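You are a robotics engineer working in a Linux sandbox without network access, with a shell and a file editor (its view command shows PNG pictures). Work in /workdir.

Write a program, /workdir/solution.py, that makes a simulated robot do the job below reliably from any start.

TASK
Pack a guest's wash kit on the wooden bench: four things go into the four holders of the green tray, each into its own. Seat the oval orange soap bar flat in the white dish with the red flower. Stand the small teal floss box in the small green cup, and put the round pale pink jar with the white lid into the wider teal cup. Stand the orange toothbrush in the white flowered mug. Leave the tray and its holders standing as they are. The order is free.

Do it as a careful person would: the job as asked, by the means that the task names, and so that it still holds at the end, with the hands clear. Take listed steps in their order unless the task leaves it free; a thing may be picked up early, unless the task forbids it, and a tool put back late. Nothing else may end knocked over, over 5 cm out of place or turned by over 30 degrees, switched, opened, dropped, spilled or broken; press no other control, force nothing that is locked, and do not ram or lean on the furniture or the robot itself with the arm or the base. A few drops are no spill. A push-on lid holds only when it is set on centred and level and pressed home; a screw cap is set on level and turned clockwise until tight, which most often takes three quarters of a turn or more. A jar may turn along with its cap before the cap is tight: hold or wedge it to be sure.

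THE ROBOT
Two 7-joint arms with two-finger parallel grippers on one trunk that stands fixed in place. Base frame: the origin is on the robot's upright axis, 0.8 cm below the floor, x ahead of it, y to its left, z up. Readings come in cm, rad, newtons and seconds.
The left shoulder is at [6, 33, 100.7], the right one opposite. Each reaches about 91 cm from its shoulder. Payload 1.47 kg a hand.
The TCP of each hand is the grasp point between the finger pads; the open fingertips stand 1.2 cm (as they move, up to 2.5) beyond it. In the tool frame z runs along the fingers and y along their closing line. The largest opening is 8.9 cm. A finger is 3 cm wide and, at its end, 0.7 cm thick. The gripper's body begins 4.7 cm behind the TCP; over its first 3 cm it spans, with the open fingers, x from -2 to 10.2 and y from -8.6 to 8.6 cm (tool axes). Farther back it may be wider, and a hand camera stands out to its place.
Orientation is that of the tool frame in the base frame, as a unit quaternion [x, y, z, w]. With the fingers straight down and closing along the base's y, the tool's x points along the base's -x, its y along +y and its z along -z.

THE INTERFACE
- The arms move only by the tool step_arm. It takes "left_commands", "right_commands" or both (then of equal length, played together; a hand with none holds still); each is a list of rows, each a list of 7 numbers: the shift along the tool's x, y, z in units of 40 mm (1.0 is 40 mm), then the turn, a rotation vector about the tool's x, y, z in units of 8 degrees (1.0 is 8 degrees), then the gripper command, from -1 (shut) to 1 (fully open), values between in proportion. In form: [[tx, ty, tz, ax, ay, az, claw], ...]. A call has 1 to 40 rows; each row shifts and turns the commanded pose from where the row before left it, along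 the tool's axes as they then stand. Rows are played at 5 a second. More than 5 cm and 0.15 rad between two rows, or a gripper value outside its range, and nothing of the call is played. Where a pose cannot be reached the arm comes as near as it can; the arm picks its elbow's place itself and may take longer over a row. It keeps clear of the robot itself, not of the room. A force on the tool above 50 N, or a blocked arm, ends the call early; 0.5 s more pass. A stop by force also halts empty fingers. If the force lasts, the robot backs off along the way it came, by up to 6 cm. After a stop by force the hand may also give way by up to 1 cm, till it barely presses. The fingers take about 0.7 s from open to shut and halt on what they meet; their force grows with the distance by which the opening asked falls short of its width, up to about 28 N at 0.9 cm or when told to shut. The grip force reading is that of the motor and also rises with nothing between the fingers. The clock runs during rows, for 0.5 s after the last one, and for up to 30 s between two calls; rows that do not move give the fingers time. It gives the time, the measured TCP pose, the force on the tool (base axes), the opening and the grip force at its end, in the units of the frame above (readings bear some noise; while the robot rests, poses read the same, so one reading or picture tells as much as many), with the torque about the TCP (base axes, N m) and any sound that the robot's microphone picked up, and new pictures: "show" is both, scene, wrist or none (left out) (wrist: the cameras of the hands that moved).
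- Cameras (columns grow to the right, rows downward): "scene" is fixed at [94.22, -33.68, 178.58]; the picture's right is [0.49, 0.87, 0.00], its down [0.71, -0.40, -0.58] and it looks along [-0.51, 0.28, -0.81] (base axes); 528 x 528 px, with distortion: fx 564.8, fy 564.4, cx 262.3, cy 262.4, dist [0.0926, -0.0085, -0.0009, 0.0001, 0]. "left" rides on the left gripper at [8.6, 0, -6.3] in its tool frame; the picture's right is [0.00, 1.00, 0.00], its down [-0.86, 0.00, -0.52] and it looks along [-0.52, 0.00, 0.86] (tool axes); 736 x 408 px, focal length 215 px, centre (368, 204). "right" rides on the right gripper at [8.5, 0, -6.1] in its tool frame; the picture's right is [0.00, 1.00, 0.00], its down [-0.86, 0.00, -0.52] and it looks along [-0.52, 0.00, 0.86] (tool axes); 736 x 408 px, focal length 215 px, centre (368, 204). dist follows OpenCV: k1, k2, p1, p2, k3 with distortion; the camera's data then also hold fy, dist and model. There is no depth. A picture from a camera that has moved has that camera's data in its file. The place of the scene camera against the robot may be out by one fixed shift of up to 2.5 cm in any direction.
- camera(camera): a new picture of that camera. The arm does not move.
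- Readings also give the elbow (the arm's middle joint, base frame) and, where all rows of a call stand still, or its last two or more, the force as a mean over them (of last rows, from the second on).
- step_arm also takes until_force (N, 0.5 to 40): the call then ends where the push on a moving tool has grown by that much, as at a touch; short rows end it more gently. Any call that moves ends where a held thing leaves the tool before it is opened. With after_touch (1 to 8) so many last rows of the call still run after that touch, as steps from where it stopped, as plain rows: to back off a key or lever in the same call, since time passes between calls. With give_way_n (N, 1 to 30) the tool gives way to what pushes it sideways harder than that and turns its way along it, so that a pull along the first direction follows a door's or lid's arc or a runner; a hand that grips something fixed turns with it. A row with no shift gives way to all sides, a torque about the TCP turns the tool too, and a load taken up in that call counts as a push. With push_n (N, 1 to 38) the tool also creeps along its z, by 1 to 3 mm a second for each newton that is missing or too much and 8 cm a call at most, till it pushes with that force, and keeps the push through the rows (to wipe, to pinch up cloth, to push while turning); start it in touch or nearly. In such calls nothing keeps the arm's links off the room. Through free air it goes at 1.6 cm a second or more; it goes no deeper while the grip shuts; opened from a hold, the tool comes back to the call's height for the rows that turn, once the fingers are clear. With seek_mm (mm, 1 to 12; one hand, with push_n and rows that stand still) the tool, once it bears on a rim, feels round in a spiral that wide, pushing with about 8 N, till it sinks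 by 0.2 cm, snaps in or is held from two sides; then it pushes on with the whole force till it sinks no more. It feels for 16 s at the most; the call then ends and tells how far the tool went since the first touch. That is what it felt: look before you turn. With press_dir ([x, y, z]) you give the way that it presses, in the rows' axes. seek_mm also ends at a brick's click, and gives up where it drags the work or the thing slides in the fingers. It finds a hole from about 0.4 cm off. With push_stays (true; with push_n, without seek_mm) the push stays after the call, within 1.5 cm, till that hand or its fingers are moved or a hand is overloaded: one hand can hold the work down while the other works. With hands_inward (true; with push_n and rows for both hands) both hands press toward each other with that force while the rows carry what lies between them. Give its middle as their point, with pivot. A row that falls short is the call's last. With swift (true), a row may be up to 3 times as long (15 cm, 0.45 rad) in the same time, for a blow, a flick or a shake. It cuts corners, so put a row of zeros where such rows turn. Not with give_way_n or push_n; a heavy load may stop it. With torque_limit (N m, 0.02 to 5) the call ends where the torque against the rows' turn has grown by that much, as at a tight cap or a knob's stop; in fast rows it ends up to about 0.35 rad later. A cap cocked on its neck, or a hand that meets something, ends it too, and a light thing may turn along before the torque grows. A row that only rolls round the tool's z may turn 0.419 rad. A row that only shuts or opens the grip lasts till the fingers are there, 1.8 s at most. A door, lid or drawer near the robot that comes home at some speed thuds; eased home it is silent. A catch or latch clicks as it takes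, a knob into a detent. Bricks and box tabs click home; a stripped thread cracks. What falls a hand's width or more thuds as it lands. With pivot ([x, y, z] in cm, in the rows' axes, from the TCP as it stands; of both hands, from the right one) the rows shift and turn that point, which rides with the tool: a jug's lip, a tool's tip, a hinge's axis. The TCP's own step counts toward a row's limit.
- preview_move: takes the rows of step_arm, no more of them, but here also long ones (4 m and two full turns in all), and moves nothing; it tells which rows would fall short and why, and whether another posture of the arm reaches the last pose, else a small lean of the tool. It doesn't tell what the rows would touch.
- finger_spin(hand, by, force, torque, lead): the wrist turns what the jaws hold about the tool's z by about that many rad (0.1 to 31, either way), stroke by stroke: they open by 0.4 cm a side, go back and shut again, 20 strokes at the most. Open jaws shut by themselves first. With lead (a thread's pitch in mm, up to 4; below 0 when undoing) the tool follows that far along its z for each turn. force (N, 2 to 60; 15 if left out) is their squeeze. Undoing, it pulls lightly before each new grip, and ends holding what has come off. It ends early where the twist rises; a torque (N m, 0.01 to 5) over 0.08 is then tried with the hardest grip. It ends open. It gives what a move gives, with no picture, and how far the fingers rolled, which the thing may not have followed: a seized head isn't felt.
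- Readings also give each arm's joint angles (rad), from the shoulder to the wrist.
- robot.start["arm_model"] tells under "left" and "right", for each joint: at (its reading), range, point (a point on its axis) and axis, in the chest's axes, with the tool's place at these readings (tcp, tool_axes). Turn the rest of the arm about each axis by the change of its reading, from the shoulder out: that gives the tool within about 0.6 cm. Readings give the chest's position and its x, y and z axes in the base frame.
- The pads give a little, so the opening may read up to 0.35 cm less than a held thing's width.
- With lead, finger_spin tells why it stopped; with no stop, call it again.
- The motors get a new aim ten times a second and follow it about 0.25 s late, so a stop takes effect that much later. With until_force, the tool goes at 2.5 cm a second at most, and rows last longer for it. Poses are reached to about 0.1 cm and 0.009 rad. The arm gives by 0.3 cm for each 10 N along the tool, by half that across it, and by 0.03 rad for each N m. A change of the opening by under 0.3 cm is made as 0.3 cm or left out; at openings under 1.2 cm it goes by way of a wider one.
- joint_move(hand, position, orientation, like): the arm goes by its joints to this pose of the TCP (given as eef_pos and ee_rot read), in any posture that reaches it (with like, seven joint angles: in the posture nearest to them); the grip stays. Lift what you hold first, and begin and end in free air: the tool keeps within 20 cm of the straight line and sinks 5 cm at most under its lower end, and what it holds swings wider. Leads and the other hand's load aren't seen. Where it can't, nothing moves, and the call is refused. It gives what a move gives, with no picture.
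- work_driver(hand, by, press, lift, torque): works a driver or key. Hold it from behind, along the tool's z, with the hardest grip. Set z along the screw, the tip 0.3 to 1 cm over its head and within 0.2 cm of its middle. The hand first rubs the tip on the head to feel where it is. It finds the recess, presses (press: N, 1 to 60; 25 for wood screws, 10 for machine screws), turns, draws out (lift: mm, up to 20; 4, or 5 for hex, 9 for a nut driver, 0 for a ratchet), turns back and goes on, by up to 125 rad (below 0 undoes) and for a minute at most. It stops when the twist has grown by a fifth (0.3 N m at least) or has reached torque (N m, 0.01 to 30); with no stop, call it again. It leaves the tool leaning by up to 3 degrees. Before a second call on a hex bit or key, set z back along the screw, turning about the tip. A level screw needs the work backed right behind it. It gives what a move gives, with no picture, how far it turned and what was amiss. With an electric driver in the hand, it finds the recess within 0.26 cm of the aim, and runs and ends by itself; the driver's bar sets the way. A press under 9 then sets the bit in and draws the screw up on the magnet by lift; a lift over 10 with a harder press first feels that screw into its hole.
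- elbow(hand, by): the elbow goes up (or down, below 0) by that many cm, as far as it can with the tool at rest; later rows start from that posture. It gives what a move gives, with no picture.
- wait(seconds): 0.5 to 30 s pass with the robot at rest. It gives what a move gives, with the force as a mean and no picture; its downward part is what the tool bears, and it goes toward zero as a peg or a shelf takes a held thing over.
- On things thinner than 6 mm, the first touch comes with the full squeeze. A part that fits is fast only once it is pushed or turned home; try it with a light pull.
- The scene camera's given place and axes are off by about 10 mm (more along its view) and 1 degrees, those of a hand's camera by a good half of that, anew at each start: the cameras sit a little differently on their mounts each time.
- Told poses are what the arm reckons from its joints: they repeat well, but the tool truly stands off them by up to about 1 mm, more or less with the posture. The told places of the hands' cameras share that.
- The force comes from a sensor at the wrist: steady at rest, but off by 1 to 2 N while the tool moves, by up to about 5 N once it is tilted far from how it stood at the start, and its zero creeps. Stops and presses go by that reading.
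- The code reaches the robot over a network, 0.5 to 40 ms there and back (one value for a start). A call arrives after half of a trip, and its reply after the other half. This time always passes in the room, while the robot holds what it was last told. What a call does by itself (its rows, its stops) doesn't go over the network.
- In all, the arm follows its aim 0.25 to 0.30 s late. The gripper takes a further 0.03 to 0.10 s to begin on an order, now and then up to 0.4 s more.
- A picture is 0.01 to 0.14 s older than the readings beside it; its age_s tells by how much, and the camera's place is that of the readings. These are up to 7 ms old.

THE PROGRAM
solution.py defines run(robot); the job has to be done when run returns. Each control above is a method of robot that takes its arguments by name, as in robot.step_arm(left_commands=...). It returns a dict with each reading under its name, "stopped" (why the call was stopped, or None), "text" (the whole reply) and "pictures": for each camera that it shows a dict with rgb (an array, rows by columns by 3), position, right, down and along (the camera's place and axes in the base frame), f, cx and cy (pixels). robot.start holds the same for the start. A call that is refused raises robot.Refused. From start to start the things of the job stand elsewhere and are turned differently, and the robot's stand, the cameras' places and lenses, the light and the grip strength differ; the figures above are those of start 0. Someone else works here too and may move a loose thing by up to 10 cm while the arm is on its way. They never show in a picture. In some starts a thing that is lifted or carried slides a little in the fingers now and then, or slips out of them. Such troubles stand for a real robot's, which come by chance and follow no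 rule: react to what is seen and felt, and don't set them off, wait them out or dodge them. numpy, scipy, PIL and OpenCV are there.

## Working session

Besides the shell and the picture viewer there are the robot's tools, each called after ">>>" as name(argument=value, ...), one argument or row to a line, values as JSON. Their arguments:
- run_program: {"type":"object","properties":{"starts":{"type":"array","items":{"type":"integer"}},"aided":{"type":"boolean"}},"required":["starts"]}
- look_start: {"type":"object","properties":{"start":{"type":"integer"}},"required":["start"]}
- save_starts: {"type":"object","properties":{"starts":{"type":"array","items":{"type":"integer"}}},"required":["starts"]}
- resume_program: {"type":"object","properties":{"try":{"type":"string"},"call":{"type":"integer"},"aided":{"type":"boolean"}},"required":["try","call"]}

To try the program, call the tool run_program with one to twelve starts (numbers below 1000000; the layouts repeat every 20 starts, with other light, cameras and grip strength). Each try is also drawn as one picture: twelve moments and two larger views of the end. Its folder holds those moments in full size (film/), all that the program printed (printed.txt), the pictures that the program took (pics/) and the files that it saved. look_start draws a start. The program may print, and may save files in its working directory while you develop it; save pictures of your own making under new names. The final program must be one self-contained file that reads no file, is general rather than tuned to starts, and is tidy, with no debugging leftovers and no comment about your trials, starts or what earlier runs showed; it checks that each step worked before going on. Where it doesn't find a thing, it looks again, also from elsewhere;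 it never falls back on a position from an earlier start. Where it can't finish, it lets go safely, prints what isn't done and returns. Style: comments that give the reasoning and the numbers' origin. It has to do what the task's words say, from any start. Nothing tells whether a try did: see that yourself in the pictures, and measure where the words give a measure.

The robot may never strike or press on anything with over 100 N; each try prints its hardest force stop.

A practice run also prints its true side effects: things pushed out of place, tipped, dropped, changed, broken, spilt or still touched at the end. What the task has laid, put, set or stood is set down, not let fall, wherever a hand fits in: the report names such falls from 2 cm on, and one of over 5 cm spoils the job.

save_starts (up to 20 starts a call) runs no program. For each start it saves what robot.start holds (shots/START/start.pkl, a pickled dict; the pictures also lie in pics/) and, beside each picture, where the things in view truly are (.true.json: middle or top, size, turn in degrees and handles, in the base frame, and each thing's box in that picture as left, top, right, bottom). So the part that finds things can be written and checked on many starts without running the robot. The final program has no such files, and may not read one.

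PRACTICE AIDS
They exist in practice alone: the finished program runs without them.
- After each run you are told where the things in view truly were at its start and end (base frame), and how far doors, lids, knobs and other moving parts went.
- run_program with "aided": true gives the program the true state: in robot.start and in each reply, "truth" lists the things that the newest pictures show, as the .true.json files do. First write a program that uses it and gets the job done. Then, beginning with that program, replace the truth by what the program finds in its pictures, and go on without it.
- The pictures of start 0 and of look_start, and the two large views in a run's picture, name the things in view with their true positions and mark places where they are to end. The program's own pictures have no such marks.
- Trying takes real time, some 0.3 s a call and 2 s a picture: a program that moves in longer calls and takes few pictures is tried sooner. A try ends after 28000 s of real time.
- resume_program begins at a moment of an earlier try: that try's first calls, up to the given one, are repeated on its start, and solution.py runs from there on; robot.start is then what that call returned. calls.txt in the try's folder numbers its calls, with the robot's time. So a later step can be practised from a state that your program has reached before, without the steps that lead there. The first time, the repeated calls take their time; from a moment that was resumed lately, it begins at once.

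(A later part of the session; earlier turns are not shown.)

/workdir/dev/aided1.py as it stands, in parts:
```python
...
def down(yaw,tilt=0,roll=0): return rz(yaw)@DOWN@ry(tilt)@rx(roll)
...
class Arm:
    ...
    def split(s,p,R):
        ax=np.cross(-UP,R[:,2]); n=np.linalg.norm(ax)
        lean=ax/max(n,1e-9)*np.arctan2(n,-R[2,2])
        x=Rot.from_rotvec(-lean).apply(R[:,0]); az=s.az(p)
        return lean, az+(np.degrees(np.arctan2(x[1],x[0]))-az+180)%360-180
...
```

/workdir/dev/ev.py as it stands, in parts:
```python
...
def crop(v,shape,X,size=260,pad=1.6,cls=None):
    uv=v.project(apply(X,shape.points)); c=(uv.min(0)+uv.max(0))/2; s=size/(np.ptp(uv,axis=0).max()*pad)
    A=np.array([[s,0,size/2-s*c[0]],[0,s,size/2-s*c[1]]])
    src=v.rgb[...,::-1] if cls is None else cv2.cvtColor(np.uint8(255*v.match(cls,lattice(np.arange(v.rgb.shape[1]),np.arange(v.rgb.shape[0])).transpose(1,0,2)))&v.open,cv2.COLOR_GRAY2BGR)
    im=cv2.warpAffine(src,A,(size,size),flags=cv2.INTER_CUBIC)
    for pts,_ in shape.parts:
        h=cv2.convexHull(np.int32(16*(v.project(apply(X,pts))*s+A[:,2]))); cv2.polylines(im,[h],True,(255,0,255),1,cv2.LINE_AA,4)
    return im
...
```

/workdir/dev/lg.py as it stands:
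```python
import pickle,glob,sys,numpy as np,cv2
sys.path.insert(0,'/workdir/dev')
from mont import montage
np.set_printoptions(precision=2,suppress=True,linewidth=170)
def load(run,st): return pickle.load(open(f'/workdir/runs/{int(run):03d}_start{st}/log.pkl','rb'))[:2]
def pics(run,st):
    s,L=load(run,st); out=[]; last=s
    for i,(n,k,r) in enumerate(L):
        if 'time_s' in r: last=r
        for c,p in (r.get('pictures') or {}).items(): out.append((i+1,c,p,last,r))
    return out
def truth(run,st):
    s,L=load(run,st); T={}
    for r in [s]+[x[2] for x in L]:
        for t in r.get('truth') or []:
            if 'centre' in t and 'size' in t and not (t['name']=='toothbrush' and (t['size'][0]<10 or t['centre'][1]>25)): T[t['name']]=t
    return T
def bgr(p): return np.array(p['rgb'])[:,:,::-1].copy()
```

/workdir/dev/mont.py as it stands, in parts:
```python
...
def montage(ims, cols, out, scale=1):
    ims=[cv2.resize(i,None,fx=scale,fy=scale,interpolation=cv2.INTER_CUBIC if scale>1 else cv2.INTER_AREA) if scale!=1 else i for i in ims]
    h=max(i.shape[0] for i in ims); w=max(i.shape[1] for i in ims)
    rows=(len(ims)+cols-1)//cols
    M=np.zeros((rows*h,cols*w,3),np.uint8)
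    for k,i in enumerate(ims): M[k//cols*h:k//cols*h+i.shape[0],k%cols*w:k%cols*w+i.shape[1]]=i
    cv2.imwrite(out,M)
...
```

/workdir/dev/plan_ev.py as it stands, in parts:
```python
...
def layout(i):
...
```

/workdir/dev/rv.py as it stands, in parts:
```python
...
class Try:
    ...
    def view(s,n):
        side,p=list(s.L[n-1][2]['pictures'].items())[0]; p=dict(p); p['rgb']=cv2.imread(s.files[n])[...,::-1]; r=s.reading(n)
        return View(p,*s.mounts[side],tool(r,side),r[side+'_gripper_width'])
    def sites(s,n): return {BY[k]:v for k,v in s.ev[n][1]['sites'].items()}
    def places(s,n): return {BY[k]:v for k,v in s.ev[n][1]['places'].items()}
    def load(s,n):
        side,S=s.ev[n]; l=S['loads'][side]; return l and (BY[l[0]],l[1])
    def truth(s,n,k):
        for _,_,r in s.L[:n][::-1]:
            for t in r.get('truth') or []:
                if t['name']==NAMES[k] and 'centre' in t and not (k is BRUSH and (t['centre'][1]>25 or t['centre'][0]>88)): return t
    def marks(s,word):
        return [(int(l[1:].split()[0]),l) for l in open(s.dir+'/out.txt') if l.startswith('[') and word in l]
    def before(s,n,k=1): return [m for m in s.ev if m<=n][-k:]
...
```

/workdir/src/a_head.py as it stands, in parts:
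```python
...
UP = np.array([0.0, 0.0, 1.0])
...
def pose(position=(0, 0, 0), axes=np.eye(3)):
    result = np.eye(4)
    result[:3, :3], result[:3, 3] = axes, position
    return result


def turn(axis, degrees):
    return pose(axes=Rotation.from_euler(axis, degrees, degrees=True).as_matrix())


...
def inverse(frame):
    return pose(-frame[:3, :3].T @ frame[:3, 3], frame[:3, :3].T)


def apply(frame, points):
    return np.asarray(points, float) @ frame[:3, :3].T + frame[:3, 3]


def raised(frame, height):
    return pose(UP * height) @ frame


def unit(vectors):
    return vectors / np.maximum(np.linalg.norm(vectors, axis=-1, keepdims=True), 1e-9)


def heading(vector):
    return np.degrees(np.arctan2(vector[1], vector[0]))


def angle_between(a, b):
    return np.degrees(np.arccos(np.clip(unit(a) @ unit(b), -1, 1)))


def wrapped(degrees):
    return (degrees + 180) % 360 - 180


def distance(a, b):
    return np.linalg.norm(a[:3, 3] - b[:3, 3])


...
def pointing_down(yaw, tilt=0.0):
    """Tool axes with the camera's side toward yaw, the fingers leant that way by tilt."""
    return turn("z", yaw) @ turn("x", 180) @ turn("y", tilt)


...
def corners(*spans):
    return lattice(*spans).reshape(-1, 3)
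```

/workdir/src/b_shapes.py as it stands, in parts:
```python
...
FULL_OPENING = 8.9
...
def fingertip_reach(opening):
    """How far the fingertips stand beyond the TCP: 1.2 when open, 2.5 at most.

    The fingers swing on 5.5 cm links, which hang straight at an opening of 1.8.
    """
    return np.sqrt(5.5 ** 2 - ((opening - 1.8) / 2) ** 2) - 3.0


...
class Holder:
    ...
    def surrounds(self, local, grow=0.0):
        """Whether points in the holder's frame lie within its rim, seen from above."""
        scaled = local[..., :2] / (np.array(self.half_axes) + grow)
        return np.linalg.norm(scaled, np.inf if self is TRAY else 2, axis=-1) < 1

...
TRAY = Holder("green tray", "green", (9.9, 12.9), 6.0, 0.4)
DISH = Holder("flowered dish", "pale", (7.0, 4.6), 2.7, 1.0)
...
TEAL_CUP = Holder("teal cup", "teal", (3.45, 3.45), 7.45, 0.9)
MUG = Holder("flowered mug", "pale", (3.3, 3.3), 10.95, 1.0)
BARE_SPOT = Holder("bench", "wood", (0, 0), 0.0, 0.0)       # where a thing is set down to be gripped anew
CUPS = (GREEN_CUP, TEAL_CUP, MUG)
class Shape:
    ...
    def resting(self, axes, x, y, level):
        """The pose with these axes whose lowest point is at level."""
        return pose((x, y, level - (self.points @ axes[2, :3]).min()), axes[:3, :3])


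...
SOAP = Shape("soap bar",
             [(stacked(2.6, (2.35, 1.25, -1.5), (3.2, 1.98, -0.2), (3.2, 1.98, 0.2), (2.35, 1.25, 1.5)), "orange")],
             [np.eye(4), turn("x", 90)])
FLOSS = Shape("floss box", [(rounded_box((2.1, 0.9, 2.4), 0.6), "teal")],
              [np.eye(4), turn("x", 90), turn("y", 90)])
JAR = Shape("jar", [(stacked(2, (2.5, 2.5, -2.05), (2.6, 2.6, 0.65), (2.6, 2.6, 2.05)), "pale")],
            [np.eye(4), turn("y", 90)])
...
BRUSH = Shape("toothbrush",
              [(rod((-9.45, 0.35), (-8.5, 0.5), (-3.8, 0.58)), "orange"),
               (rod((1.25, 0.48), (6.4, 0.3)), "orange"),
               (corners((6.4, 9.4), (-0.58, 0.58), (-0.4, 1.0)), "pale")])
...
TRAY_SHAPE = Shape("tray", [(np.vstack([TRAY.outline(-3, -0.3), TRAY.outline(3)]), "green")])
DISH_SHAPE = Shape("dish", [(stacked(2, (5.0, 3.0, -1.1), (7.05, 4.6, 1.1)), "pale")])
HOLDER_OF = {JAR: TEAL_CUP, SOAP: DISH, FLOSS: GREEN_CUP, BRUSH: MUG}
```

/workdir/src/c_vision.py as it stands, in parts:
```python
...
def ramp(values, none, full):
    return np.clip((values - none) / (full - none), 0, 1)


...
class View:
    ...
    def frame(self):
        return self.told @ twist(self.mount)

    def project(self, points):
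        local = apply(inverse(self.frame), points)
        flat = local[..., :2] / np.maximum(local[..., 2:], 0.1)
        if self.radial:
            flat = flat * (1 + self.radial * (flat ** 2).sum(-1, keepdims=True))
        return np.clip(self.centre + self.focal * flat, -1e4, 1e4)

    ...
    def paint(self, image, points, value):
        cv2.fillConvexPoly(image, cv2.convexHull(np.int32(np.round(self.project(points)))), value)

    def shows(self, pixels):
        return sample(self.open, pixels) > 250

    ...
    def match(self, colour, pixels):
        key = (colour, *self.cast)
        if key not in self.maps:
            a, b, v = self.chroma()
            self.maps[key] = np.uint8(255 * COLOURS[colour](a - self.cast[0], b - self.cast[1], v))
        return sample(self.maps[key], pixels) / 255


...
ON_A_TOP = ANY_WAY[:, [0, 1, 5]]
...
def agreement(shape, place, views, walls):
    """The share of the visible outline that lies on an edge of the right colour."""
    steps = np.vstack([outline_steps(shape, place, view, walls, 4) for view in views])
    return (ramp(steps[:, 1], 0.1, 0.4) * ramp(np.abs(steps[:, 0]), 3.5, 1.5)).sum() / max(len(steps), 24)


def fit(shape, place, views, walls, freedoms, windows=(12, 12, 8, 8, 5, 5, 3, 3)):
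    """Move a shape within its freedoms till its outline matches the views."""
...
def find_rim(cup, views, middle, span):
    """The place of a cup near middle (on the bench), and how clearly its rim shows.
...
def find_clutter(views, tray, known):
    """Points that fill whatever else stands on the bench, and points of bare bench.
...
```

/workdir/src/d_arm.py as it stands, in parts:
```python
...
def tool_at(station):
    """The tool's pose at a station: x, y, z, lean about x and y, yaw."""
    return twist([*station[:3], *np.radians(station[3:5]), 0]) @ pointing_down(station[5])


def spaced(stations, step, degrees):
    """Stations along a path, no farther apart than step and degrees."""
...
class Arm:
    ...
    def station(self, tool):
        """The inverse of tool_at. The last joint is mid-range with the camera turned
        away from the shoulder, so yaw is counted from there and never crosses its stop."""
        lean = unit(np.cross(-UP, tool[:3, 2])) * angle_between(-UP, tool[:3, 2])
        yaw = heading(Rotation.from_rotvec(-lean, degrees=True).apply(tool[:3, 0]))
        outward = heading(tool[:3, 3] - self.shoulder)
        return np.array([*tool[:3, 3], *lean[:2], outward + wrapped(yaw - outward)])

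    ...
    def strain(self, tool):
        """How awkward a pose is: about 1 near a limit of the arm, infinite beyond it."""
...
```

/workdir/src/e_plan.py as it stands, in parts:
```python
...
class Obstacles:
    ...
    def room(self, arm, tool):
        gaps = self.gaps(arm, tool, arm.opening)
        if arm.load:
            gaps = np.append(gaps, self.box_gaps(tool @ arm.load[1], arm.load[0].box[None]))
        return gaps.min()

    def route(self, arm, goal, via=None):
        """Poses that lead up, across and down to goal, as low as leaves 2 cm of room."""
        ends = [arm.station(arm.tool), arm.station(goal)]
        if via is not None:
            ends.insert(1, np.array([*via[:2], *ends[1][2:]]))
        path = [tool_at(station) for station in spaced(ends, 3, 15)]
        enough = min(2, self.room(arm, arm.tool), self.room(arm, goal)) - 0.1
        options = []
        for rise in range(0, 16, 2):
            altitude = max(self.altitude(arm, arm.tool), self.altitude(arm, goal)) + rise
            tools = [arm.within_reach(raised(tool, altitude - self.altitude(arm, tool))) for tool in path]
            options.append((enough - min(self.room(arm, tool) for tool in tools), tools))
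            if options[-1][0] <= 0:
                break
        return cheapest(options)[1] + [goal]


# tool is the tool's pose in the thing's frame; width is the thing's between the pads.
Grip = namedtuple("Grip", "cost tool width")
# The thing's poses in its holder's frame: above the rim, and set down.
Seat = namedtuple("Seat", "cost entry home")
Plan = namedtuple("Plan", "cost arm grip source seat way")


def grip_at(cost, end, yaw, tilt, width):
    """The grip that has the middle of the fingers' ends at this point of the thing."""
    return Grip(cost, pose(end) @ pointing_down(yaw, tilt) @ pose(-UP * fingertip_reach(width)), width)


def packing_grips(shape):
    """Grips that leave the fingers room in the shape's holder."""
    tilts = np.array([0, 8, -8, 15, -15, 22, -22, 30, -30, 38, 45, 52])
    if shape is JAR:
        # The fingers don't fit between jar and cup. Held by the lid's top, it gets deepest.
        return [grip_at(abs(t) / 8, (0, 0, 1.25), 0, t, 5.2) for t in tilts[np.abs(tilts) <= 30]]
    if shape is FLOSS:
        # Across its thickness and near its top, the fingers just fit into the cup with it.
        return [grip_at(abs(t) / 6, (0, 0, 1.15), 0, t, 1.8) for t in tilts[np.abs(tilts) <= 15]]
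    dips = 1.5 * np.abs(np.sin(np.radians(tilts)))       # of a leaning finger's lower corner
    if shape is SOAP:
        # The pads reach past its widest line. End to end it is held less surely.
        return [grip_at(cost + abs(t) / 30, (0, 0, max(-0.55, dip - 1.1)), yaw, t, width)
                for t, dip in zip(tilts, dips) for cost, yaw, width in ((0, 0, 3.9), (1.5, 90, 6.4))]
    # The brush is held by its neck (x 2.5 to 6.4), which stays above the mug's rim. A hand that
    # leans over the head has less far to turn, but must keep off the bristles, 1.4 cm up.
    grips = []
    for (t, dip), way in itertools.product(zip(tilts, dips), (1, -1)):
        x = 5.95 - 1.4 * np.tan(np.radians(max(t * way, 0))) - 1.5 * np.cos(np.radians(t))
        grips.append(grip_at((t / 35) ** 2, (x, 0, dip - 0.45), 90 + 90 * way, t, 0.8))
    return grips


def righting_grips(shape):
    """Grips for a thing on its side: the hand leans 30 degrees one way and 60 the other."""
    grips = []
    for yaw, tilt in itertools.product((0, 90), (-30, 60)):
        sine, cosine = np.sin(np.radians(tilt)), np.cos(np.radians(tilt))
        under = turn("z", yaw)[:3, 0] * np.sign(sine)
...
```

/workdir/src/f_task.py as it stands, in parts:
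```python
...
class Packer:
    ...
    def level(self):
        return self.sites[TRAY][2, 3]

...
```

View /workdir/runs/008_start5/film.png

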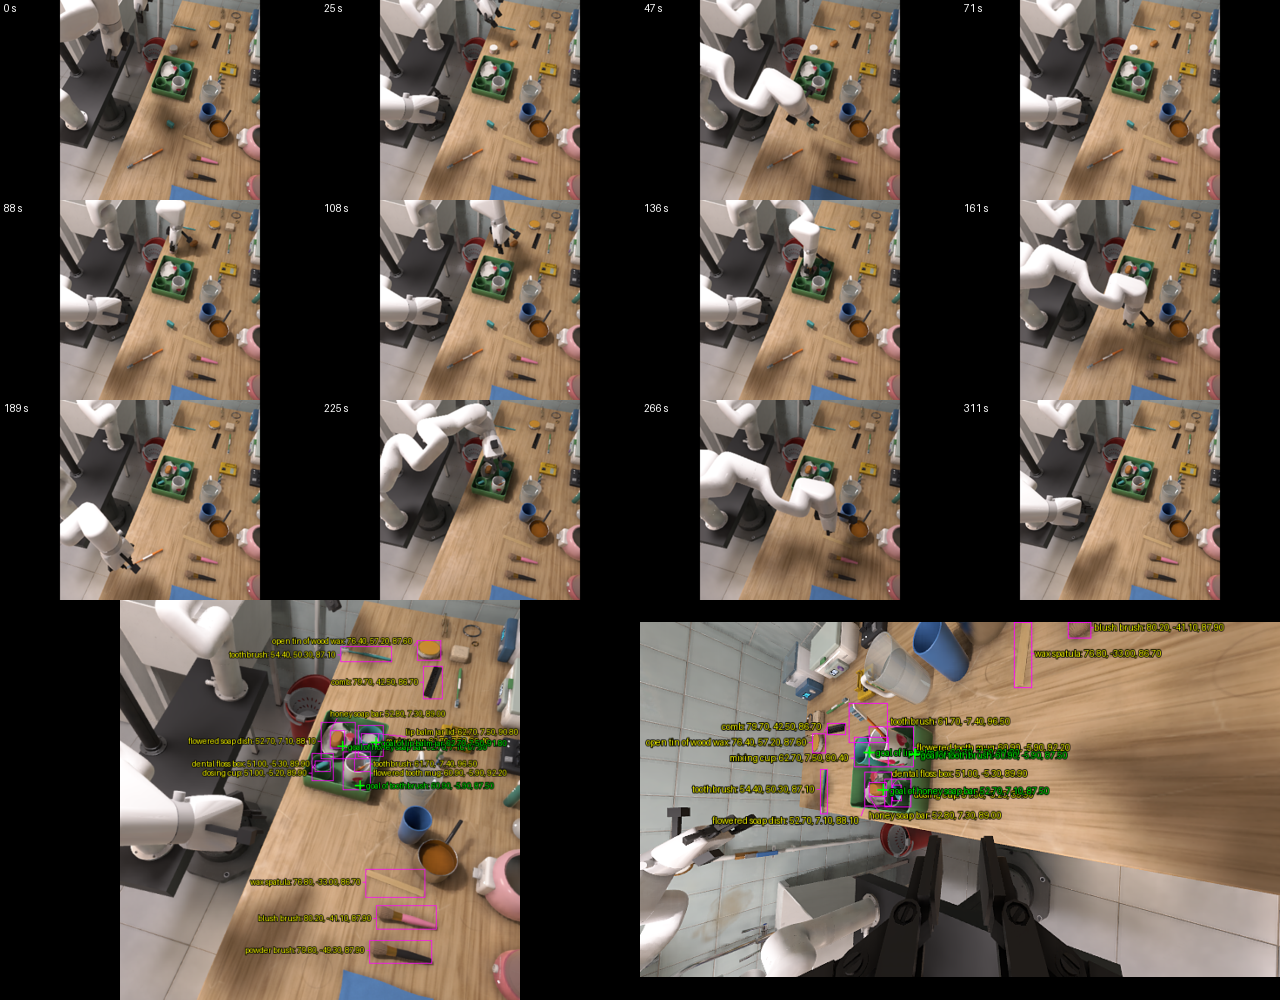

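```bash
cd /workdir/dev && cat ev.py mont.py | head -70; cat > /tmp/t.py <<'E'
import sys; sys.path.insert(0,'/workdir/dev')
from rv import *
ims=[]
for st in (3,5,6):
    T=Try(8,st)
    for sh,w in ((FLOSS,'plan floss'),(JAR,'plan jar'),(SOAP,'plan soap')):
        n=T.marks(w)[0][0]; ms=[m for m in T.ev if m>n][:2]
        for m in ms:
            v=T.view(m); c=v.project(np.array(T.truth(m,sh)['centre'],float)); im=cv2.imread(T.files[m]); r=45 if m==ms[0] else 75
            p=cv2.getRectSubPix(im,(2*r,2*r),tuple(map(float,c))); ims.append(cv2.resize(p,(220,220),interpolation=cv2.INTER_CUBIC))
montage(ims,6,'/workdir/view/a.png')
E
python /tmp/t.py
```

```text
import sys,time; sys.path.insert(0,'/workdir/dev')
from lg import *
for f in sorted(glob.glob('/workdir/src/?_*.py')): exec(compile(open(f).read(),f,'exec'))
def tool(r,side): return pose(r[side+'_eef_pos'],Rotation.from_quat(r[side+'_ee_rot']).as_matrix())
def views(run,st,side,m=None):
    m=np.zeros(6) if m is None else m; c=np.zeros(2)
    V=[View(p[2],m,c,tool(p[3],side),p[3][side+'_gripper_width']) for p in pics(run,st) if p[1]==side]
    balance_colours(V[:6]); return V
def crop(v,shape,X,size=260,pad=1.6,cls=None):
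    uv=v.project(apply(X,shape.points)); c=(uv.min(0)+uv.max(0))/2; s=size/(np.ptp(uv,axis=0).max()*pad)
    A=np.array([[s,0,size/2-s*c[0]],[0,s,size/2-s*c[1]]])
    src=v.rgb[...,::-1] if cls is None else cv2.cvtColor(np.uint8(255*v.match(cls,lattice(np.arange(v.rgb.shape[1]),np.arange(v.rgb.shape[0])).transpose(1,0,2)))&v.open,cv2.COLOR_GRAY2BGR)
    im=cv2.warpAffine(src,A,(size,size),flags=cv2.INTER_CUBIC)
    for pts,_ in shape.parts:
        h=cv2.convexHull(np.int32(16*(v.project(apply(X,pts))*s+A[:,2]))); cv2.polylines(im,[h],True,(255,0,255),1,cv2.LINE_AA,4)
    return im
NAMES={SOAP:'honey soap bar',FLOSS:'dental floss box',JAR:'lip balm jar',BRUSH:'toothbrush',GREEN_CUP:'dosing cup',TEAL_CUP:'mixing cup',MUG:'flowered tooth mug',DISH:'flowered soap dish',TRAY:'peg tray'}
if __name__=='__main__':
  ims=[]
  for st in (2,6,9,10,13,16):
    T=truth(6,st); J=T['lip balm jar']; z0=J['foot_top_z'][0]; tray=pose([*J['centre'][:2],z0])@turn('z',J['yaw']+90)@pose([5.9,-23,0])
    def err(k,X):
        if NAMES[k] not in T: return '?'
        t=T[NAMES[k]]; return f"{X[:2,3]-t['centre'][:2]}"+(f" {(heading(X[:3,0])-t['yaw']+90)%(360 if k is BRUSH else 180)-90:.0f}" if k in(SOAP,FLOSS,BRUSH,DISH) else '')
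    for side,sg in (('left',1),('right',-1)):
        V=views(6,st,side); z=calibrate(V[:6],tray[:3,3]+[0,sg*25,1.5]); tray[2,3]=z; line=f'{st} {side} dz {z-z0:.2f}'
        t0=time.time()
        for cup in CUPS:
            X,s=find_rim(cup,[V[5]],tray[:3,3],10); line+=f' | {cup.colour} {err(cup,X)} {s:.2f}'
        X=likely_places(DISH_SHAPE,[V[5]],tray[:3,3],z+.45,(12,14),1)[0][1]; X=fit(DISH_SHAPE,X,[V[5]],{TRAY:tray},ON_A_TOP); line+=f' | dish {err(DISH,X)} {agreement(DISH_SHAPE,X,[V[5]],{TRAY:tray}):.2f}\n    '
        for k,sh in enumerate((JAR,SOAP) if sg>0 else (FLOSS,BRUSH)):
          for W in (V[:6],V[6+2*k:8+2*k]):
            res=[]
            for s,X in likely_places(sh,W,tray[:3,3]+[8,0,0],z,(30,70)):
                X=fit(sh,X,W,{TRAY:tray},ON_A_TOP); res.append((agreement(sh,X,W,{TRAY:tray}),s,X))
            res.sort(key=lambda r:-r[0]); X=res[0][2]
            line+=f' | {sh.name[:5]} {err(sh,X)} {res[0][0]:.2f}/{res[1][0]:.2f}'
          ims.append(crop(W[0],sh,X))
        print(line,f'{time.time()-t0:.1f}s')
  montage(ims,6,'/workdir/view/a.png')
import sys, cv2, numpy as np
def montage(ims, cols, out, scale=1):
    ims=[cv2.resize(i,None,fx=scale,fy=scale,interpolation=cv2.INTER_CUBIC if scale>1 else cv2.INTER_AREA) if scale!=1 else i for i in ims]
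    h=max(i.shape[0] for i in ims); w=max(i.shape[1] for i in ims)
    rows=(len(ims)+cols-1)//cols
    M=np.zeros((rows*h,cols*w,3),np.uint8)
    for k,i in enumerate(ims): M[k//cols*h:k//cols*h+i.shape[0],k%cols*w:k%cols*w+i.shape[1]]=i
    cv2.imwrite(out,M)
if __name__=='__main__':
    cols=int(sys.argv[1]); scale=float(sys.argv[2]); ims=[]
    for f in sys.argv[4:]:
        im=cv2.imread(f); cv2.putText(im,f.split('/')[-1][:-4],(5,15),0,.5,(0,255,255),1); ims.append(im)
    montage(ims,cols,sys.argv[3],scale)
```

View /workdir/view/a.png

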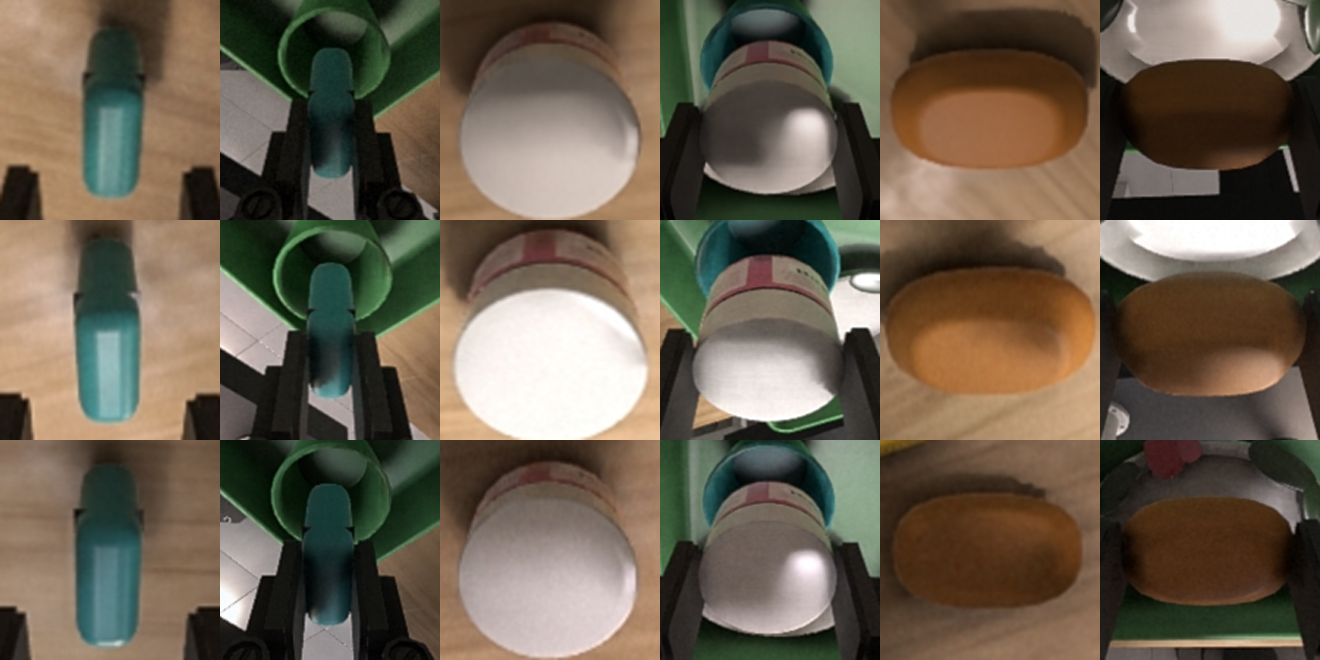

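```bash
cd /workdir/dev && cat > /tmp/t.py <<'E'
import sys; sys.path.insert(0,'/workdir/dev')
from rv import *
def streak(view,points,colour,gap):
    aside=gap*unit(np.cross(points[...,-1:,:]-points[...,:1,:],points-view.frame[:3,3]))
    px=view.project(points)
    on=view.match(colour,px)
    off=np.minimum(*(view.match(colour,view.project(points+s*aside)) for s in (1,-1)))
    return ((on-off)*view.shows(px)).mean(-1)
def standing(views,mug):
    G=[mug@turn('z',yaw)@pose((-2.2,0,MUG.floor))@turn('y',lean-90)@pose((9.45,0,0)) for yaw in range(0,360,3) for lean in np.arange(20,30,1.)]
    P=np.array([apply(g,np.linspace((2.2,0,0),(6,0,0),10)) for g in G])
    S=np.array([streak(v,P,'orange',1.0) for v in views]); s=np.sort(S,0)[-2:].mean(0); i=s.argmax()
    return s[i],G[i],S[:,i]
ims=[]
for run,st in ((8,3),(8,4),(8,5),(8,6),(8,10),(8,15)):
    T=Try(run,st)
    for n,l in T.marks('] seated'):
        ms=T.before(n,2); V=[T.view(m) for m in ms]; s,X,S=standing(V,T.sites(ms[0])[MUG]); t=T.truth(n,BRUSH)
        print(st,l.split()[3],f'{s:.2f}',S.round(2),(X[:3,3]-t['centre']).round(1) if 'tooth' in l else '',round(90-angle_between(X[:3,0],UP)) ,t['tilt'])
        if 'tooth' in l: ims+=[crop(v,BRUSH,X,220,2.2) for v in V]
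montage(ims,6,'/workdir/view/a.png')
E
python /tmp/t.py
```

```text
3 jar 0.01 [0.   0.03]  69 0
3 soap 0.00 [0. 0.]  70 0
3 floss 0.00 [0. 0.]  66 0
3 toothbrush 0.61 [1.   0.23] [-0.1  0.2 -0.3] 66 65
4 jar 0.15 [0.14 0.17]  61 0
4 soap 0.00 [0. 0.]  70 0
4 floss 0.00 [0. 0.]  61 0
4 toothbrush 0.95 [0.89 1.  ] [-0.   0.2 -0.4] 65 66
5 jar 0.00 [0.01 0.  ]  61 0
5 soap 0.00 [0. 0.]  70 0
5 floss 0.00 [0.   0.01]  61 0
5 toothbrush 0.55 [0.99 0.11] [-0.   0.5 -0.2] 68 66
6 jar 0.20 [0.2 0.2]  62 0
6 soap 0.14 [0.   0.27]  65 0
6 floss 0.05 [0.1 0. ]  61 0
6 toothbrush 0.92 [0.85 1.  ] [ 0.  -0.1 -0.4] 65 66
10 jar 0.00 [0. 0.]  70 0
10 soap 0.00 [0. 0.]  70 0
10 floss 0.00 [0. 0.]  62 0
10 toothbrush 0.84 [0.91 0.77] [ 0.   0.1 -0.3] 66 66
15 jar 0.00 [0. 0.]  70 0
15 floss 0.00 [0. 0.]  61 0
```

View /workdir/view/a.png

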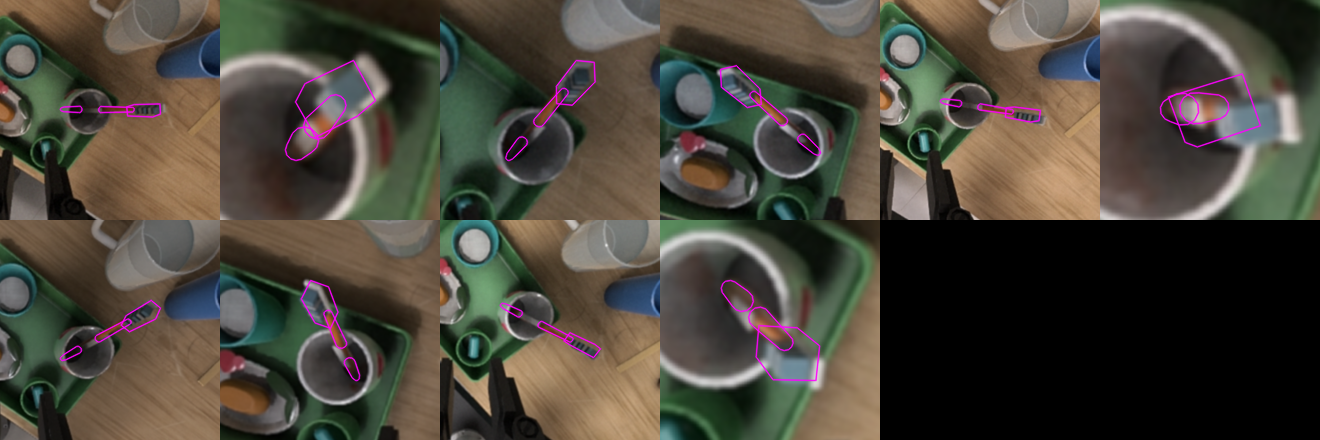

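```bash
cd /workdir && cp -r src src_008 && python - <<'E'
import re
s=open('src/e_plan.py').read()
head=s[:s.index('# tool is the tool\'s pose in the thing')]
head=head.replace('''    def route(self, arm, goal, via=None):
        """Poses that lead up, across and down to goal, as low as leaves 2 cm of room."""
        ends = [arm.station(arm.tool), arm.station(goal)]
        if via is not None:
            ends.insert(1, np.array([*via[:2], *ends[1][2:]]))
        path = [tool_at(station) for station in spaced(ends, 3, 15)]
''','''    def route(self, arm, goal):
        """Poses that lead up, across and down to goal, as low as leaves 2 cm of room."""
        path = [tool_at(station) for station in spaced([arm.station(arm.tool), arm.station(goal)], 3, 15)]
''')
open('src/e_plan.py','w').write(head+'''# tool is the tool's pose in the thing's frame; width is the thing's between the pads.
Grip = namedtuple("Grip", "cost tool width")
# source is the thing's pose once the fingers have squared it up; way is hover, grip and lift.
Pick = namedtuple("Pick", "cost source opening way")
# way is the tool's pose above the holder's rim and at letting go.
Ending = namedtuple("Ending", "cost holder site way")
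Plan = namedtuple("Plan", "cost arm grip pick ending")

SPARE = 1.6         # the fingers come down this much wider than the thing
LIFT = 2.5          # a load is carried no higher than need be, so that a fall does no harm
HOVER = 7.0         # fingertips at this height pass over any of the four things


def grip_at(cost, end, yaw, tilt, width):
    """The grip that has the middle of the fingers' ends at this point of the thing."""
    return Grip(cost, pose(end) @ pointing_down(yaw, tilt) @ pose(-UP * fingertip_reach(width)), width)


def dip(tilt):
    """How far the lower corner of a leaning finger lies below the middle of its end."""
    return 1.5 * abs(np.sin(np.radians(tilt)))


def packing_grips(shape):
    """Grips that leave the fingers room in the shape's holder."""
    tilts = (0, 8, -8, 15, -15, 22, -22, 30, -30, 38, 45, 52)
    if shape is JAR:
        # The fingers don't fit between jar and cup. Held by the lid alone, it gets 2.8 cm deep into it.
        return [grip_at(abs(t) / 8, (0, 0, 0.75), 0, t, 5.2) for t in tilts if abs(t) <= 30]
    if shape is FLOSS:
        # Across its thickness and above its middle, the fingers just fit into the cup with it.
        return [grip_at(abs(t) / 6, (0, 0, 0.5), 0, t, 1.8) for t in tilts if abs(t) <= 15]
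    if shape is SOAP:
        # The pads reach well past its widest line. End to end it is held less surely.
        return [grip_at(cost + abs(t) / 30, (0, 0, max(-1.0, dip(t) - 1.2)), yaw, t, width)
                for t in tilts for cost, yaw, width in ((0, 0, 3.9), (1.5, 90, 6.4))]
    # The brush is held by its neck (x 2.5 to 6.4), which stays above the mug's rim. A hand that
    # leans over the head has less far to turn, but must keep off the bristles, 1.4 cm up.
    grips = []
    for t, way in itertools.product(tilts, (1, -1)):
        x = 5.95 - 1.4 * np.tan(np.radians(max(t * way, 0))) - 1.5 * np.cos(np.radians(t))
        grips.append(grip_at((t / 35) ** 2, (x, 0, dip(t) - 0.45), 90 + 90 * way, t, 0.8))
    return grips


def fetching_grips(shape):
    """Grips that only serve to bring a thing out of an awkward place."""
    tilts = (-25, 0, 15, 30, 45, 60)
    if shape is BRUSH:
        return [grip_at(abs(x) / 8, (x, 0, dip(t) - 0.45), yaw, t, width) for t in tilts for yaw in (0, 180)
                for x, width in ((-8, 1.05), (-4.5, 1.15), (-1, 1.1), (3, 0.9))]
    if shape is JAR:
        return [grip_at(0, (0, 0, z), 0, t, 5.2) for t in tilts for z in (0.9, -0.3)]
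    low = (lambda t: max(-0.6, dip(t) - 1.3)) if shape is SOAP else (lambda t: 0.7)
    return [grip_at(yaw / 90, (0, 0, low(t)), yaw, t, 2 * half)
            for t in tilts for yaw, half in ((0, shape.box[1, 1]), (90, shape.box[0, 1]))]


def righting_grips(shape):
    """Grips for a thing on its side: the hand leans 30 degrees one way and 60 the other."""
    grips = []
    for yaw, tilt in itertools.product((0, 90), (-30, 60)):
        sine, cosine = np.sin(np.radians(tilt)), np.cos(np.radians(tilt))
        under = turn("z", yaw)[:3, 0] * np.sign(sine)
        depth, width = np.abs(turn("z", yaw)[:2, :2]) @ shape.box[:2, 1]
        end = under * min(depth - 0.15 - 1.5 * cosine, 0.8 * abs(sine)) + UP * (0.5 - 0.8 * cosine)
        grips.append(grip_at(0, end, yaw, tilt, 2 * width))
    return grips


def likenesses(shape, place):
    """The poses in which the shape looks the same."""
    if shape is BRUSH:      # its stem is round, so any side of it may count as the top
        along = place[:3, 0]
        side = unit(np.cross(UP, along))
        return [pose(place[:3, 3], np.column_stack([along, side, np.cross(along, side)]))]
    if shape is JAR:
        return [place @ turn("z", yaw) for yaw in range(0, 360, 15)]
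    return [place] + [place @ turn(axis, 180) for axis in "xyz"]


def seats(shape, holder):
    """Yield a cost and the thing's poses in the holder's frame: above the rim, and set down."""
    entry = max(holder.rim, 0 if holder is BARE_SPOT else TRAY.rim) + 2
    for yaw in range(-180, 180, 15):
        axes = turn("z", yaw)
        if holder is MUG:
            # The brush goes in head up, leaning by 18 degrees, which leaves 1 cm between it and the
            # mug at the floor and at the rim. So it has little way to tip when it is let go.
            leaning = turn("y", -72) @ pose((9.45, 0, 0))
            yield 0, axes @ pose((0, 0, entry)) @ leaning, axes @ pose((-1.5, 0, holder.floor + 0.1)) @ leaning
            continue
        # The dish's flat is long enough for the soap only about lengthwise.
        # From the bench, the brush is easiest to stand up with its head away from the robot.
        cost = abs(wrapped(2 * yaw)) / 20 if holder is DISH else abs(yaw) / 60 * (shape is BRUSH)
        if holder is not DISH or cost < 2:
            yield cost, shape.resting(axes, 0, 0, entry), shape.resting(axes, 0, 0, holder.floor)


def backed_off(tool, level):
    """The pose drawn back along the fingers till their tips are about at level."""
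    return tool @ pose(-UP * max((level - tool[2, 3]) / max(-tool[2, 2], 0.4) + 2.5, 3))


def best_few(options, count):
    return sorted((option for option in options if option.cost < np.inf), key=lambda option: option.cost)[:count]


class Planner:
    """Chooses how a shape is taken and set down.

    Nothing may be run into among the fixed obstacles; the clutter's bulk is only an upper bound.
    Tool poses near those that have failed before cost more.
    """

    def __init__(self, shape, fixed, clutter, failures):
        self.shape, self.fixed, self.clutter, self.failures = shape, fixed, clutter, failures

    def effort(self, arm, opening, tool, way):
        cost = max(arm.strain(each) for each in way)
        if cost == np.inf:
            return cost
        gaps = self.fixed.gaps(arm, tool, opening)
        if gaps.min() < -0.15:
            return np.inf
        cost += 3 * (ramp(gaps, 1.5, 0) ** 2).sum() + 4 * (ramp(self.clutter.gaps(arm, tool, opening), 1.5, -1) ** 2).sum()
        return cost + 3 * sum(distance(tool, failed) < 1.5 and np.abs(tool - failed)[:3, :3].max() < 0.3
                              for failed in self.failures)

    def picks(self, arm, grip, place, skews):
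        """skews are the angles by which the closing fingers may turn the thing on the bench."""
        for square, skew in itertools.product(likenesses(self.shape, place), skews):
            pivot = pose(apply(square @ grip.tool, UP * (fingertip_reach(grip.width) - 0.5)))
            source = pivot @ turn("z", skew) @ inverse(pivot) @ square
            # A 3 cm wide finger set at an angle to the thing needs more room.
            opening = grip.width + SPARE + 3 * np.tan(np.radians(abs(skew)))
            tool = source @ grip.tool
            way = [backed_off(tool, self.fixed.level + HOVER), tool, raised(tool, LIFT)]
            if opening <= FULL_OPENING:
                yield Pick(abs(skew) / 12 + self.effort(arm, opening, tool, way), source, opening, way)

    def endings(self, arm, grip, holder, site):
        for cost, entry, home in seats(self.shape, holder):
            tool = site @ home @ grip.tool
            if holder is TEAL_CUP:      # the way down ends with the fingertips on its rim
                tips = apply(tool, corners((-1.5, 1.5), [0], [fingertip_reach(grip.width)]))
                tool = raised(tool, site[2, 3] + holder.rim - tips[:, 2].min())
            way = [site @ entry @ grip.tool, tool]
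            yield Ending(cost + self.effort(arm, grip.width + 0.5, tool, way), holder, site, way)

    def plans(self, arms, place, grips, holder, site, skews=(0,)):
        for arm, grip in itertools.product(arms, grips):
            picks = best_few(self.picks(arm, grip, place, skews), 2)
            endings = best_few(self.endings(arm, grip, holder, site), 2) if picks else []
            for pick, ending in itertools.product(picks, endings):
                yield Plan(grip.cost + pick.cost + ending.cost, arm, grip, pick, ending)
''')
E
python - <<'E'
import json
T={}
for c in ('scene','left','right'):
    for t in json.load(open(f'/workdir/shots/15/pics/000_{c}.true.json'))['things']:
        if 'centre' in t: T[t['name']+str(t['centre'][1]>25)]=t
        elif c=='scene': print(t)
for t in T.values(): print(t['name'],t['centre'],t['size'],t['yaw'])
E
```

```text
{'name': 'dosing cup', 'top': [55.9, -7.8, 87.4], 'size': [3.6, 3.6], 'yaw': -92.0}
{'name': 'flower dish', 'top': [57.3, 4.6, 87.5], 'size': [5.5, 8.5], 'yaw': -2.0}
{'name': 'rose mug', 'top': [65.9, -8.2, 87.5], 'size': [4.0, 4.0], 'yaw': -92.0}
dental floss box [67.1, -22.7, 88.9] [4.2, 1.8, 4.8] 89.0
honey soap bar [77.4, 11.4, 88.0] [6.4, 3.9, 3.0] 120.0
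lip balm jar [56.4, 22.7, 88.3] [5.2, 5.2, 3.7] -92.0
mixing cup [67.4, 5.3, 90.4] [7.2, 6.8, 7.0] -92.0
toothbrush [57.9, -42.0, 87.3] [18.9, 1.2, 1.6] 14.0
lip balm jar lid [56.4, 22.7, 89.8] [5.2, 5.2, 1.4] -92.0
flowered soap dish [57.3, 4.6, 88.1] [9.2, 13.6, 2.3] -2.0
dosing cup [55.9, -7.8, 89.9] [6.4, 6.1, 6.0] -92.0
peg tray [61.7, -0.5, 89.5] [26.0, 20.0, 6.0] -92.0
flowered tooth mug [65.9, -8.2, 92.1] [7.4, 7.0, 10.5] -92.0
```

```bash
cd /workdir/dev && cat > /tmp/t.py <<'E'
import sys; sys.path.insert(0,'/workdir/dev')
from rv import *
out=[]
for st in (3,4,5,6,10,15):
    T=Try(8,st); n=[m for m in T.ev][13]; S=T.sites(n); tray=S[TRAY]
    known=[apply(p,sh.points) for sh,p in T.places(n).items()]
    pts,bare=find_clutter([T.view(m) for m in list(T.ev)[:14]],tray,known)
    out.append((apply(inverse(tray),pts),apply(inverse(tray),bare)))
    D={}
    for _,_,r in T.L[:40]:
        for t in r.get('truth') or []:
            if 'centre' in t: D[t['name']+('2' if t['name']=='toothbrush' and t['centre'][1]>25 else '')]=t
    print(st,'yaw',round(heading(tray[:3,0])),'; '.join(f"{k[-10:]} {q[0]:.0f},{q[1]:.0f}" for k,t in sorted(D.items()) for q in [apply(inverse(tray),t['centre'])] if q[0]<30 and abs(q[1])<62 and not TRAY.surrounds(q)))
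pickle.dump(out,open('/workdir/dev/clutters.pkl','wb'))
print({k:t['size'] for k,t in D.items() if apply(inverse(tray),t['centre'])[0]<30})
from plan_ev import layout
for i in range(20):
    P=layout(i); tr=P.sites[TRAY]; print(i,tr[:2,3].round(),round(heading(tr[:3,0])),[(sh.name[:4],*apply(inverse(tr),p[:3,3])[:2].round().astype(int).tolist(),round(heading(p[:3,0]))) for sh,p in P.places.items() if sh is not JAR])
E
python /tmp/t.py
```

```text
3 yaw -1 battery 27,10; ng contact 29,20; ter switch 28,16; lush brush 26,-41; comb 20,42;  floss box 7,-25; y soap bar 15,29; top drawer 6,55; p balm jar -6,23; lm jar lid -6,23; suring jug 21,-5; f wood wax 16,57; wder brush 26,-49; ing beaker 23,-19; toothbrush -7,-37; oothbrush2 -6,48; ax spatula 22,-33; waxing pad 27,57
4 yaw -2 battery 27,6; ter switch 28,16; lush brush 26,-42; comb 20,42;  floss box -11,-17; y soap bar 2,37; top drawer 6,55; p balm jar -6,23; lm jar lid -6,23; suring jug 22,-5; f wood wax 16,56; wder brush 26,-50; ing beaker 23,-19; toothbrush -5,-27; oothbrush2 -5,48; ax spatula 22,-34; waxing pad 27,57
5 yaw -4 battery 27,9; ter switch 28,16; lush brush 26,-41; comb 20,42;  floss box 6,-30; y soap bar 6,33; top drawer 6,55; p balm jar -6,23; lm jar lid -6,23; suring jug 22,-5; f wood wax 16,56; wder brush 26,-50; ing beaker 23,-19; toothbrush -1,-49; oothbrush2 -6,48; ax spatula 22,-34; waxing pad 27,57
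6 yaw -4 battery 27,10; ter switch 28,16; lush brush 26,-41; comb 20,42;  floss box -7,-41; y soap bar 21,14; top drawer 6,55; p balm jar -6,23; lm jar lid -6,23; suring jug 22,-5; f wood wax 16,56; wder brush 26,-50; ing beaker 23,-19; toothbrush 8,-23; oothbrush2 -6,48; ax spatula 22,-34; waxing pad 27,57
10 yaw -1 battery 27,10; ng contact 29,21; ter switch 28,16; lush brush 26,-41; comb 20,42;  floss box -7,-37; y soap bar 1,43; top drawer 6,55; p balm jar -6,23; lm jar lid -6,23; suring jug 22,-5; f wood wax 16,57; wder brush 26,-49; ing beaker 23,-19; toothbrush 7,-51; oothbrush2 -6,48; ax spatula 22,-33; waxing pad 27,57
15 yaw -2 battery 27,9; ng contact 29,20; ter switch 28,16; lush brush 26,-42; comb 20,42;  floss box 6,-22; y soap bar 15,12; top drawer 6,55; p balm jar -6,23; lm jar lid -6,23; suring jug 22,-5; f wood wax 16,56; wder brush 26,-50; ing beaker 23,-19; toothbrush -2,-42; oothbrush2 -5,48; ax spatula 22,-34; waxing pad 27,57Traceback (most recent call last):
  File "/tmp/t.py", line 15, in <module>
    print({k:t['size'] for k,t in D.items() if apply(inverse(tray),t['centre'])[0]<30})
             ~^^^^^^^^
KeyError: 'size'
```

```bash
cd /workdir/dev && cat > /tmp/t.py <<'E'
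import sys; sys.path.insert(0,'/workdir/dev')
from rv import *
np.set_printoptions(precision=2,suppress=True)
for st in (3,4,5,6,10,15):
    T=Try(8,st)
    ms=list(T.ev); V=[T.view(ms[5]),T.view(ms[11])]; S=T.sites(ms[13])
    print(st,'survey tray %.2f'%agreement(TRAY_SHAPE,raised(S[TRAY],3),V,{}),'dish %.2f'%agreement(DISH_SHAPE,raised(S[DISH],1.5),V,{TRAY:S[TRAY]}),[round(find_rim(c,V,S[TRAY][:3,3],10)[1],2) for c in CUPS],'off',[round(find_rim(c,V,S[c][:3,3]+(0,-3.5,0),1.5)[1],2) for c in CUPS])
    for n,l in T.marks('load belief'):
        ms=T.before(n,2); V=[T.view(m) for m in ms]; sh,held=T.load(ms[0]); h=HOLDER_OF[sh]; S=T.sites(ms[0]); t=T.truth(n,h)
        for v in V: v.paint(v.open,apply(V[0].tool@held,sh.points*1.1),0)
        o=f'   {sh.name[:5]}'
        for W in (V[:1],V[1:],V):
            if h is DISH:
                X=fit(DISH_SHAPE,raised(S[h],1.5),W,{TRAY:S[TRAY]},ON_A_TOP); s=agreement(DISH_SHAPE,X,W,{TRAY:S[TRAY]})
            else: X,s=find_rim(h,W,S[h][:3,3],1.5)
            o+=f" | {X[:2,3]-S[h][:2,3]} {s:.2f} tray {agreement(TRAY_SHAPE,raised(S[TRAY],3),W,{}):.2f}"
        print(o)
E
python /tmp/t.py
```

```text
3 survey tray 0.84 dish 0.75 [np.float64(0.68), np.float64(0.52), np.float64(0.71)] off [np.float64(0.04), np.float64(0.07), np.float64(0.02)]
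   jar | [-0.18 -0.22] 0.35 tray 0.65 | [ 0.02 -0.02] 0.23 tray 0.86 | [-0.06 -0.26] 0.23 tray 0.77
   soap  | [0.03 0.41] 0.52 tray 0.61 | [0.3  1.89] 0.67 tray 0.85 | [0.02 0.57] 0.55 tray 0.78
   floss | [-0.06 -0.14] 0.58 tray 0.56 | [-0.1  0.1] 0.41 tray 0.64 | [-0.06 -0.1 ] 0.45 tray 0.64
   tooth | [-1.78 -1.78] 0.00 tray 0.00 | [-0.14  0.1 ] 0.26 tray 0.72 | [-0.1   0.06] 0.24 tray 0.72
4 survey tray 0.91 dish 0.76 [np.float64(0.84), np.float64(0.69), np.float64(0.89)] off [np.float64(0.1), np.float64(0.07), np.float64(0.07)]
   jar | [-0.02  0.06] 0.47 tray 0.55 | [-0.1 -0.1] 0.20 tray 0.85 | [-0.02  0.06] 0.29 tray 0.71
   soap  | [-0.03 -0.02] 0.59 tray 0.62 | [0.12 1.51] 0.63 tray 0.80 | [-0.08  0.  ] 0.57 tray 0.81
   floss | [-0.1  -0.06] 0.72 tray 0.37 | [0.14 0.1 ] 0.33 tray 0.76 | [-0.06 -0.02] 0.44 tray 0.69
   tooth | [-1.78 -1.78] 0.00 tray 0.54 | [0.06 0.14] 0.24 tray 0.78 | [0.06 0.14] 0.22 tray 0.82
5 survey tray 0.86 dish 0.76 [np.float64(0.82), np.float64(0.65), np.float64(0.84)] off [np.float64(0.08), np.float64(0.03), np.float64(0.06)]
   jar | [-0.06 -0.02] 0.40 tray 0.63 | [0.1  0.02] 0.24 tray 0.87 | [-0.06 -0.02] 0.28 tray 0.76
   soap  | [-0.07 -0.11] 0.68 tray 0.33 | [0.5  1.98] 0.66 tray 0.83 | [-0.06 -0.11] 0.62 tray 0.74
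   floss | [-0.02 -0.06] 0.66 tray 0.46 | [-0.06  0.18] 0.39 tray 0.78 | [-0.02  0.02] 0.49 tray 0.74
   tooth | [-1.78 -1.78] 0.00 tray 0.00 | [-0.18  0.22] 0.26 tray 0.81 | [-0.22  0.22] 0.23 tray 0.81
6 survey tray 0.89 dish 0.76 [np.float64(0.86), np.float64(0.74), np.float64(0.88)] off [np.float64(0.08), np.float64(0.07), np.float64(0.05)]
   jar | [ 0.26 -0.26] 0.37 tray 0.41 | [-0.18 -0.26] 0.23 tray 0.86 | [-0.02 -0.22] 0.22 tray 0.66
   soap  | [ 0.01 -0.09] 0.41 tray 0.77 | [0.34 1.78] 0.58 tray 0.82 | [0.14 1.04] 0.50 tray 0.79
   floss | [-0.1  -0.02] 0.66 tray 0.32 | [0.06 0.06] 0.38 tray 0.80 | [-0.02  0.02] 0.48 tray 0.73
   tooth | [-1.78 -1.78] 0.00 tray 0.00 | [-0.02  0.1 ] 0.17 tray 0.82 | [-0.02  0.1 ] 0.15 tray 0.82
10 survey tray 0.86 dish 0.74 [np.float64(0.83), np.float64(0.6), np.float64(0.85)] off [np.float64(0.06), np.float64(0.08), np.float64(0.05)]
   jar | [-0.34 -0.46] 0.31 tray 0.64 | [-0.1  -0.02] 0.22 tray 0.84 | [-0.1  -0.02] 0.22 tray 0.74
   soap  | [-0.12  0.07] 0.60 tray 0.68 | [0.13 1.65] 0.68 tray 0.80 | [-0.09  0.09] 0.60 tray 0.76
   floss | [-0.06 -0.02] 0.57 tray 0.37 | [0.14 0.18] 0.30 tray 0.73 | [-0.02  0.02] 0.40 tray 0.67
   tooth | [-1.78 -1.78] 0.00 tray 0.00 | [0.02 0.18] 0.15 tray 0.78 | [0.02 0.18] 0.14 tray 0.78
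15 survey tray 0.90 dish 0.75 [np.float64(0.8), np.float64(0.69), np.float64(0.89)] off [np.float64(0.05), np.float64(0.1), np.float64(0.1)]
   jar | [-0.06  0.66] 0.33 tray 0.54 | [-0.06 -0.06] 0.27 tray 0.87 | [-0.1  -0.22] 0.25 tray 0.72
   floss | [-0.1 -0.1] 0.61 tray 0.43 | [ 0.02 -0.02] 0.47 tray 0.81 | [-0.02 -0.06] 0.53 tray 0.76
```

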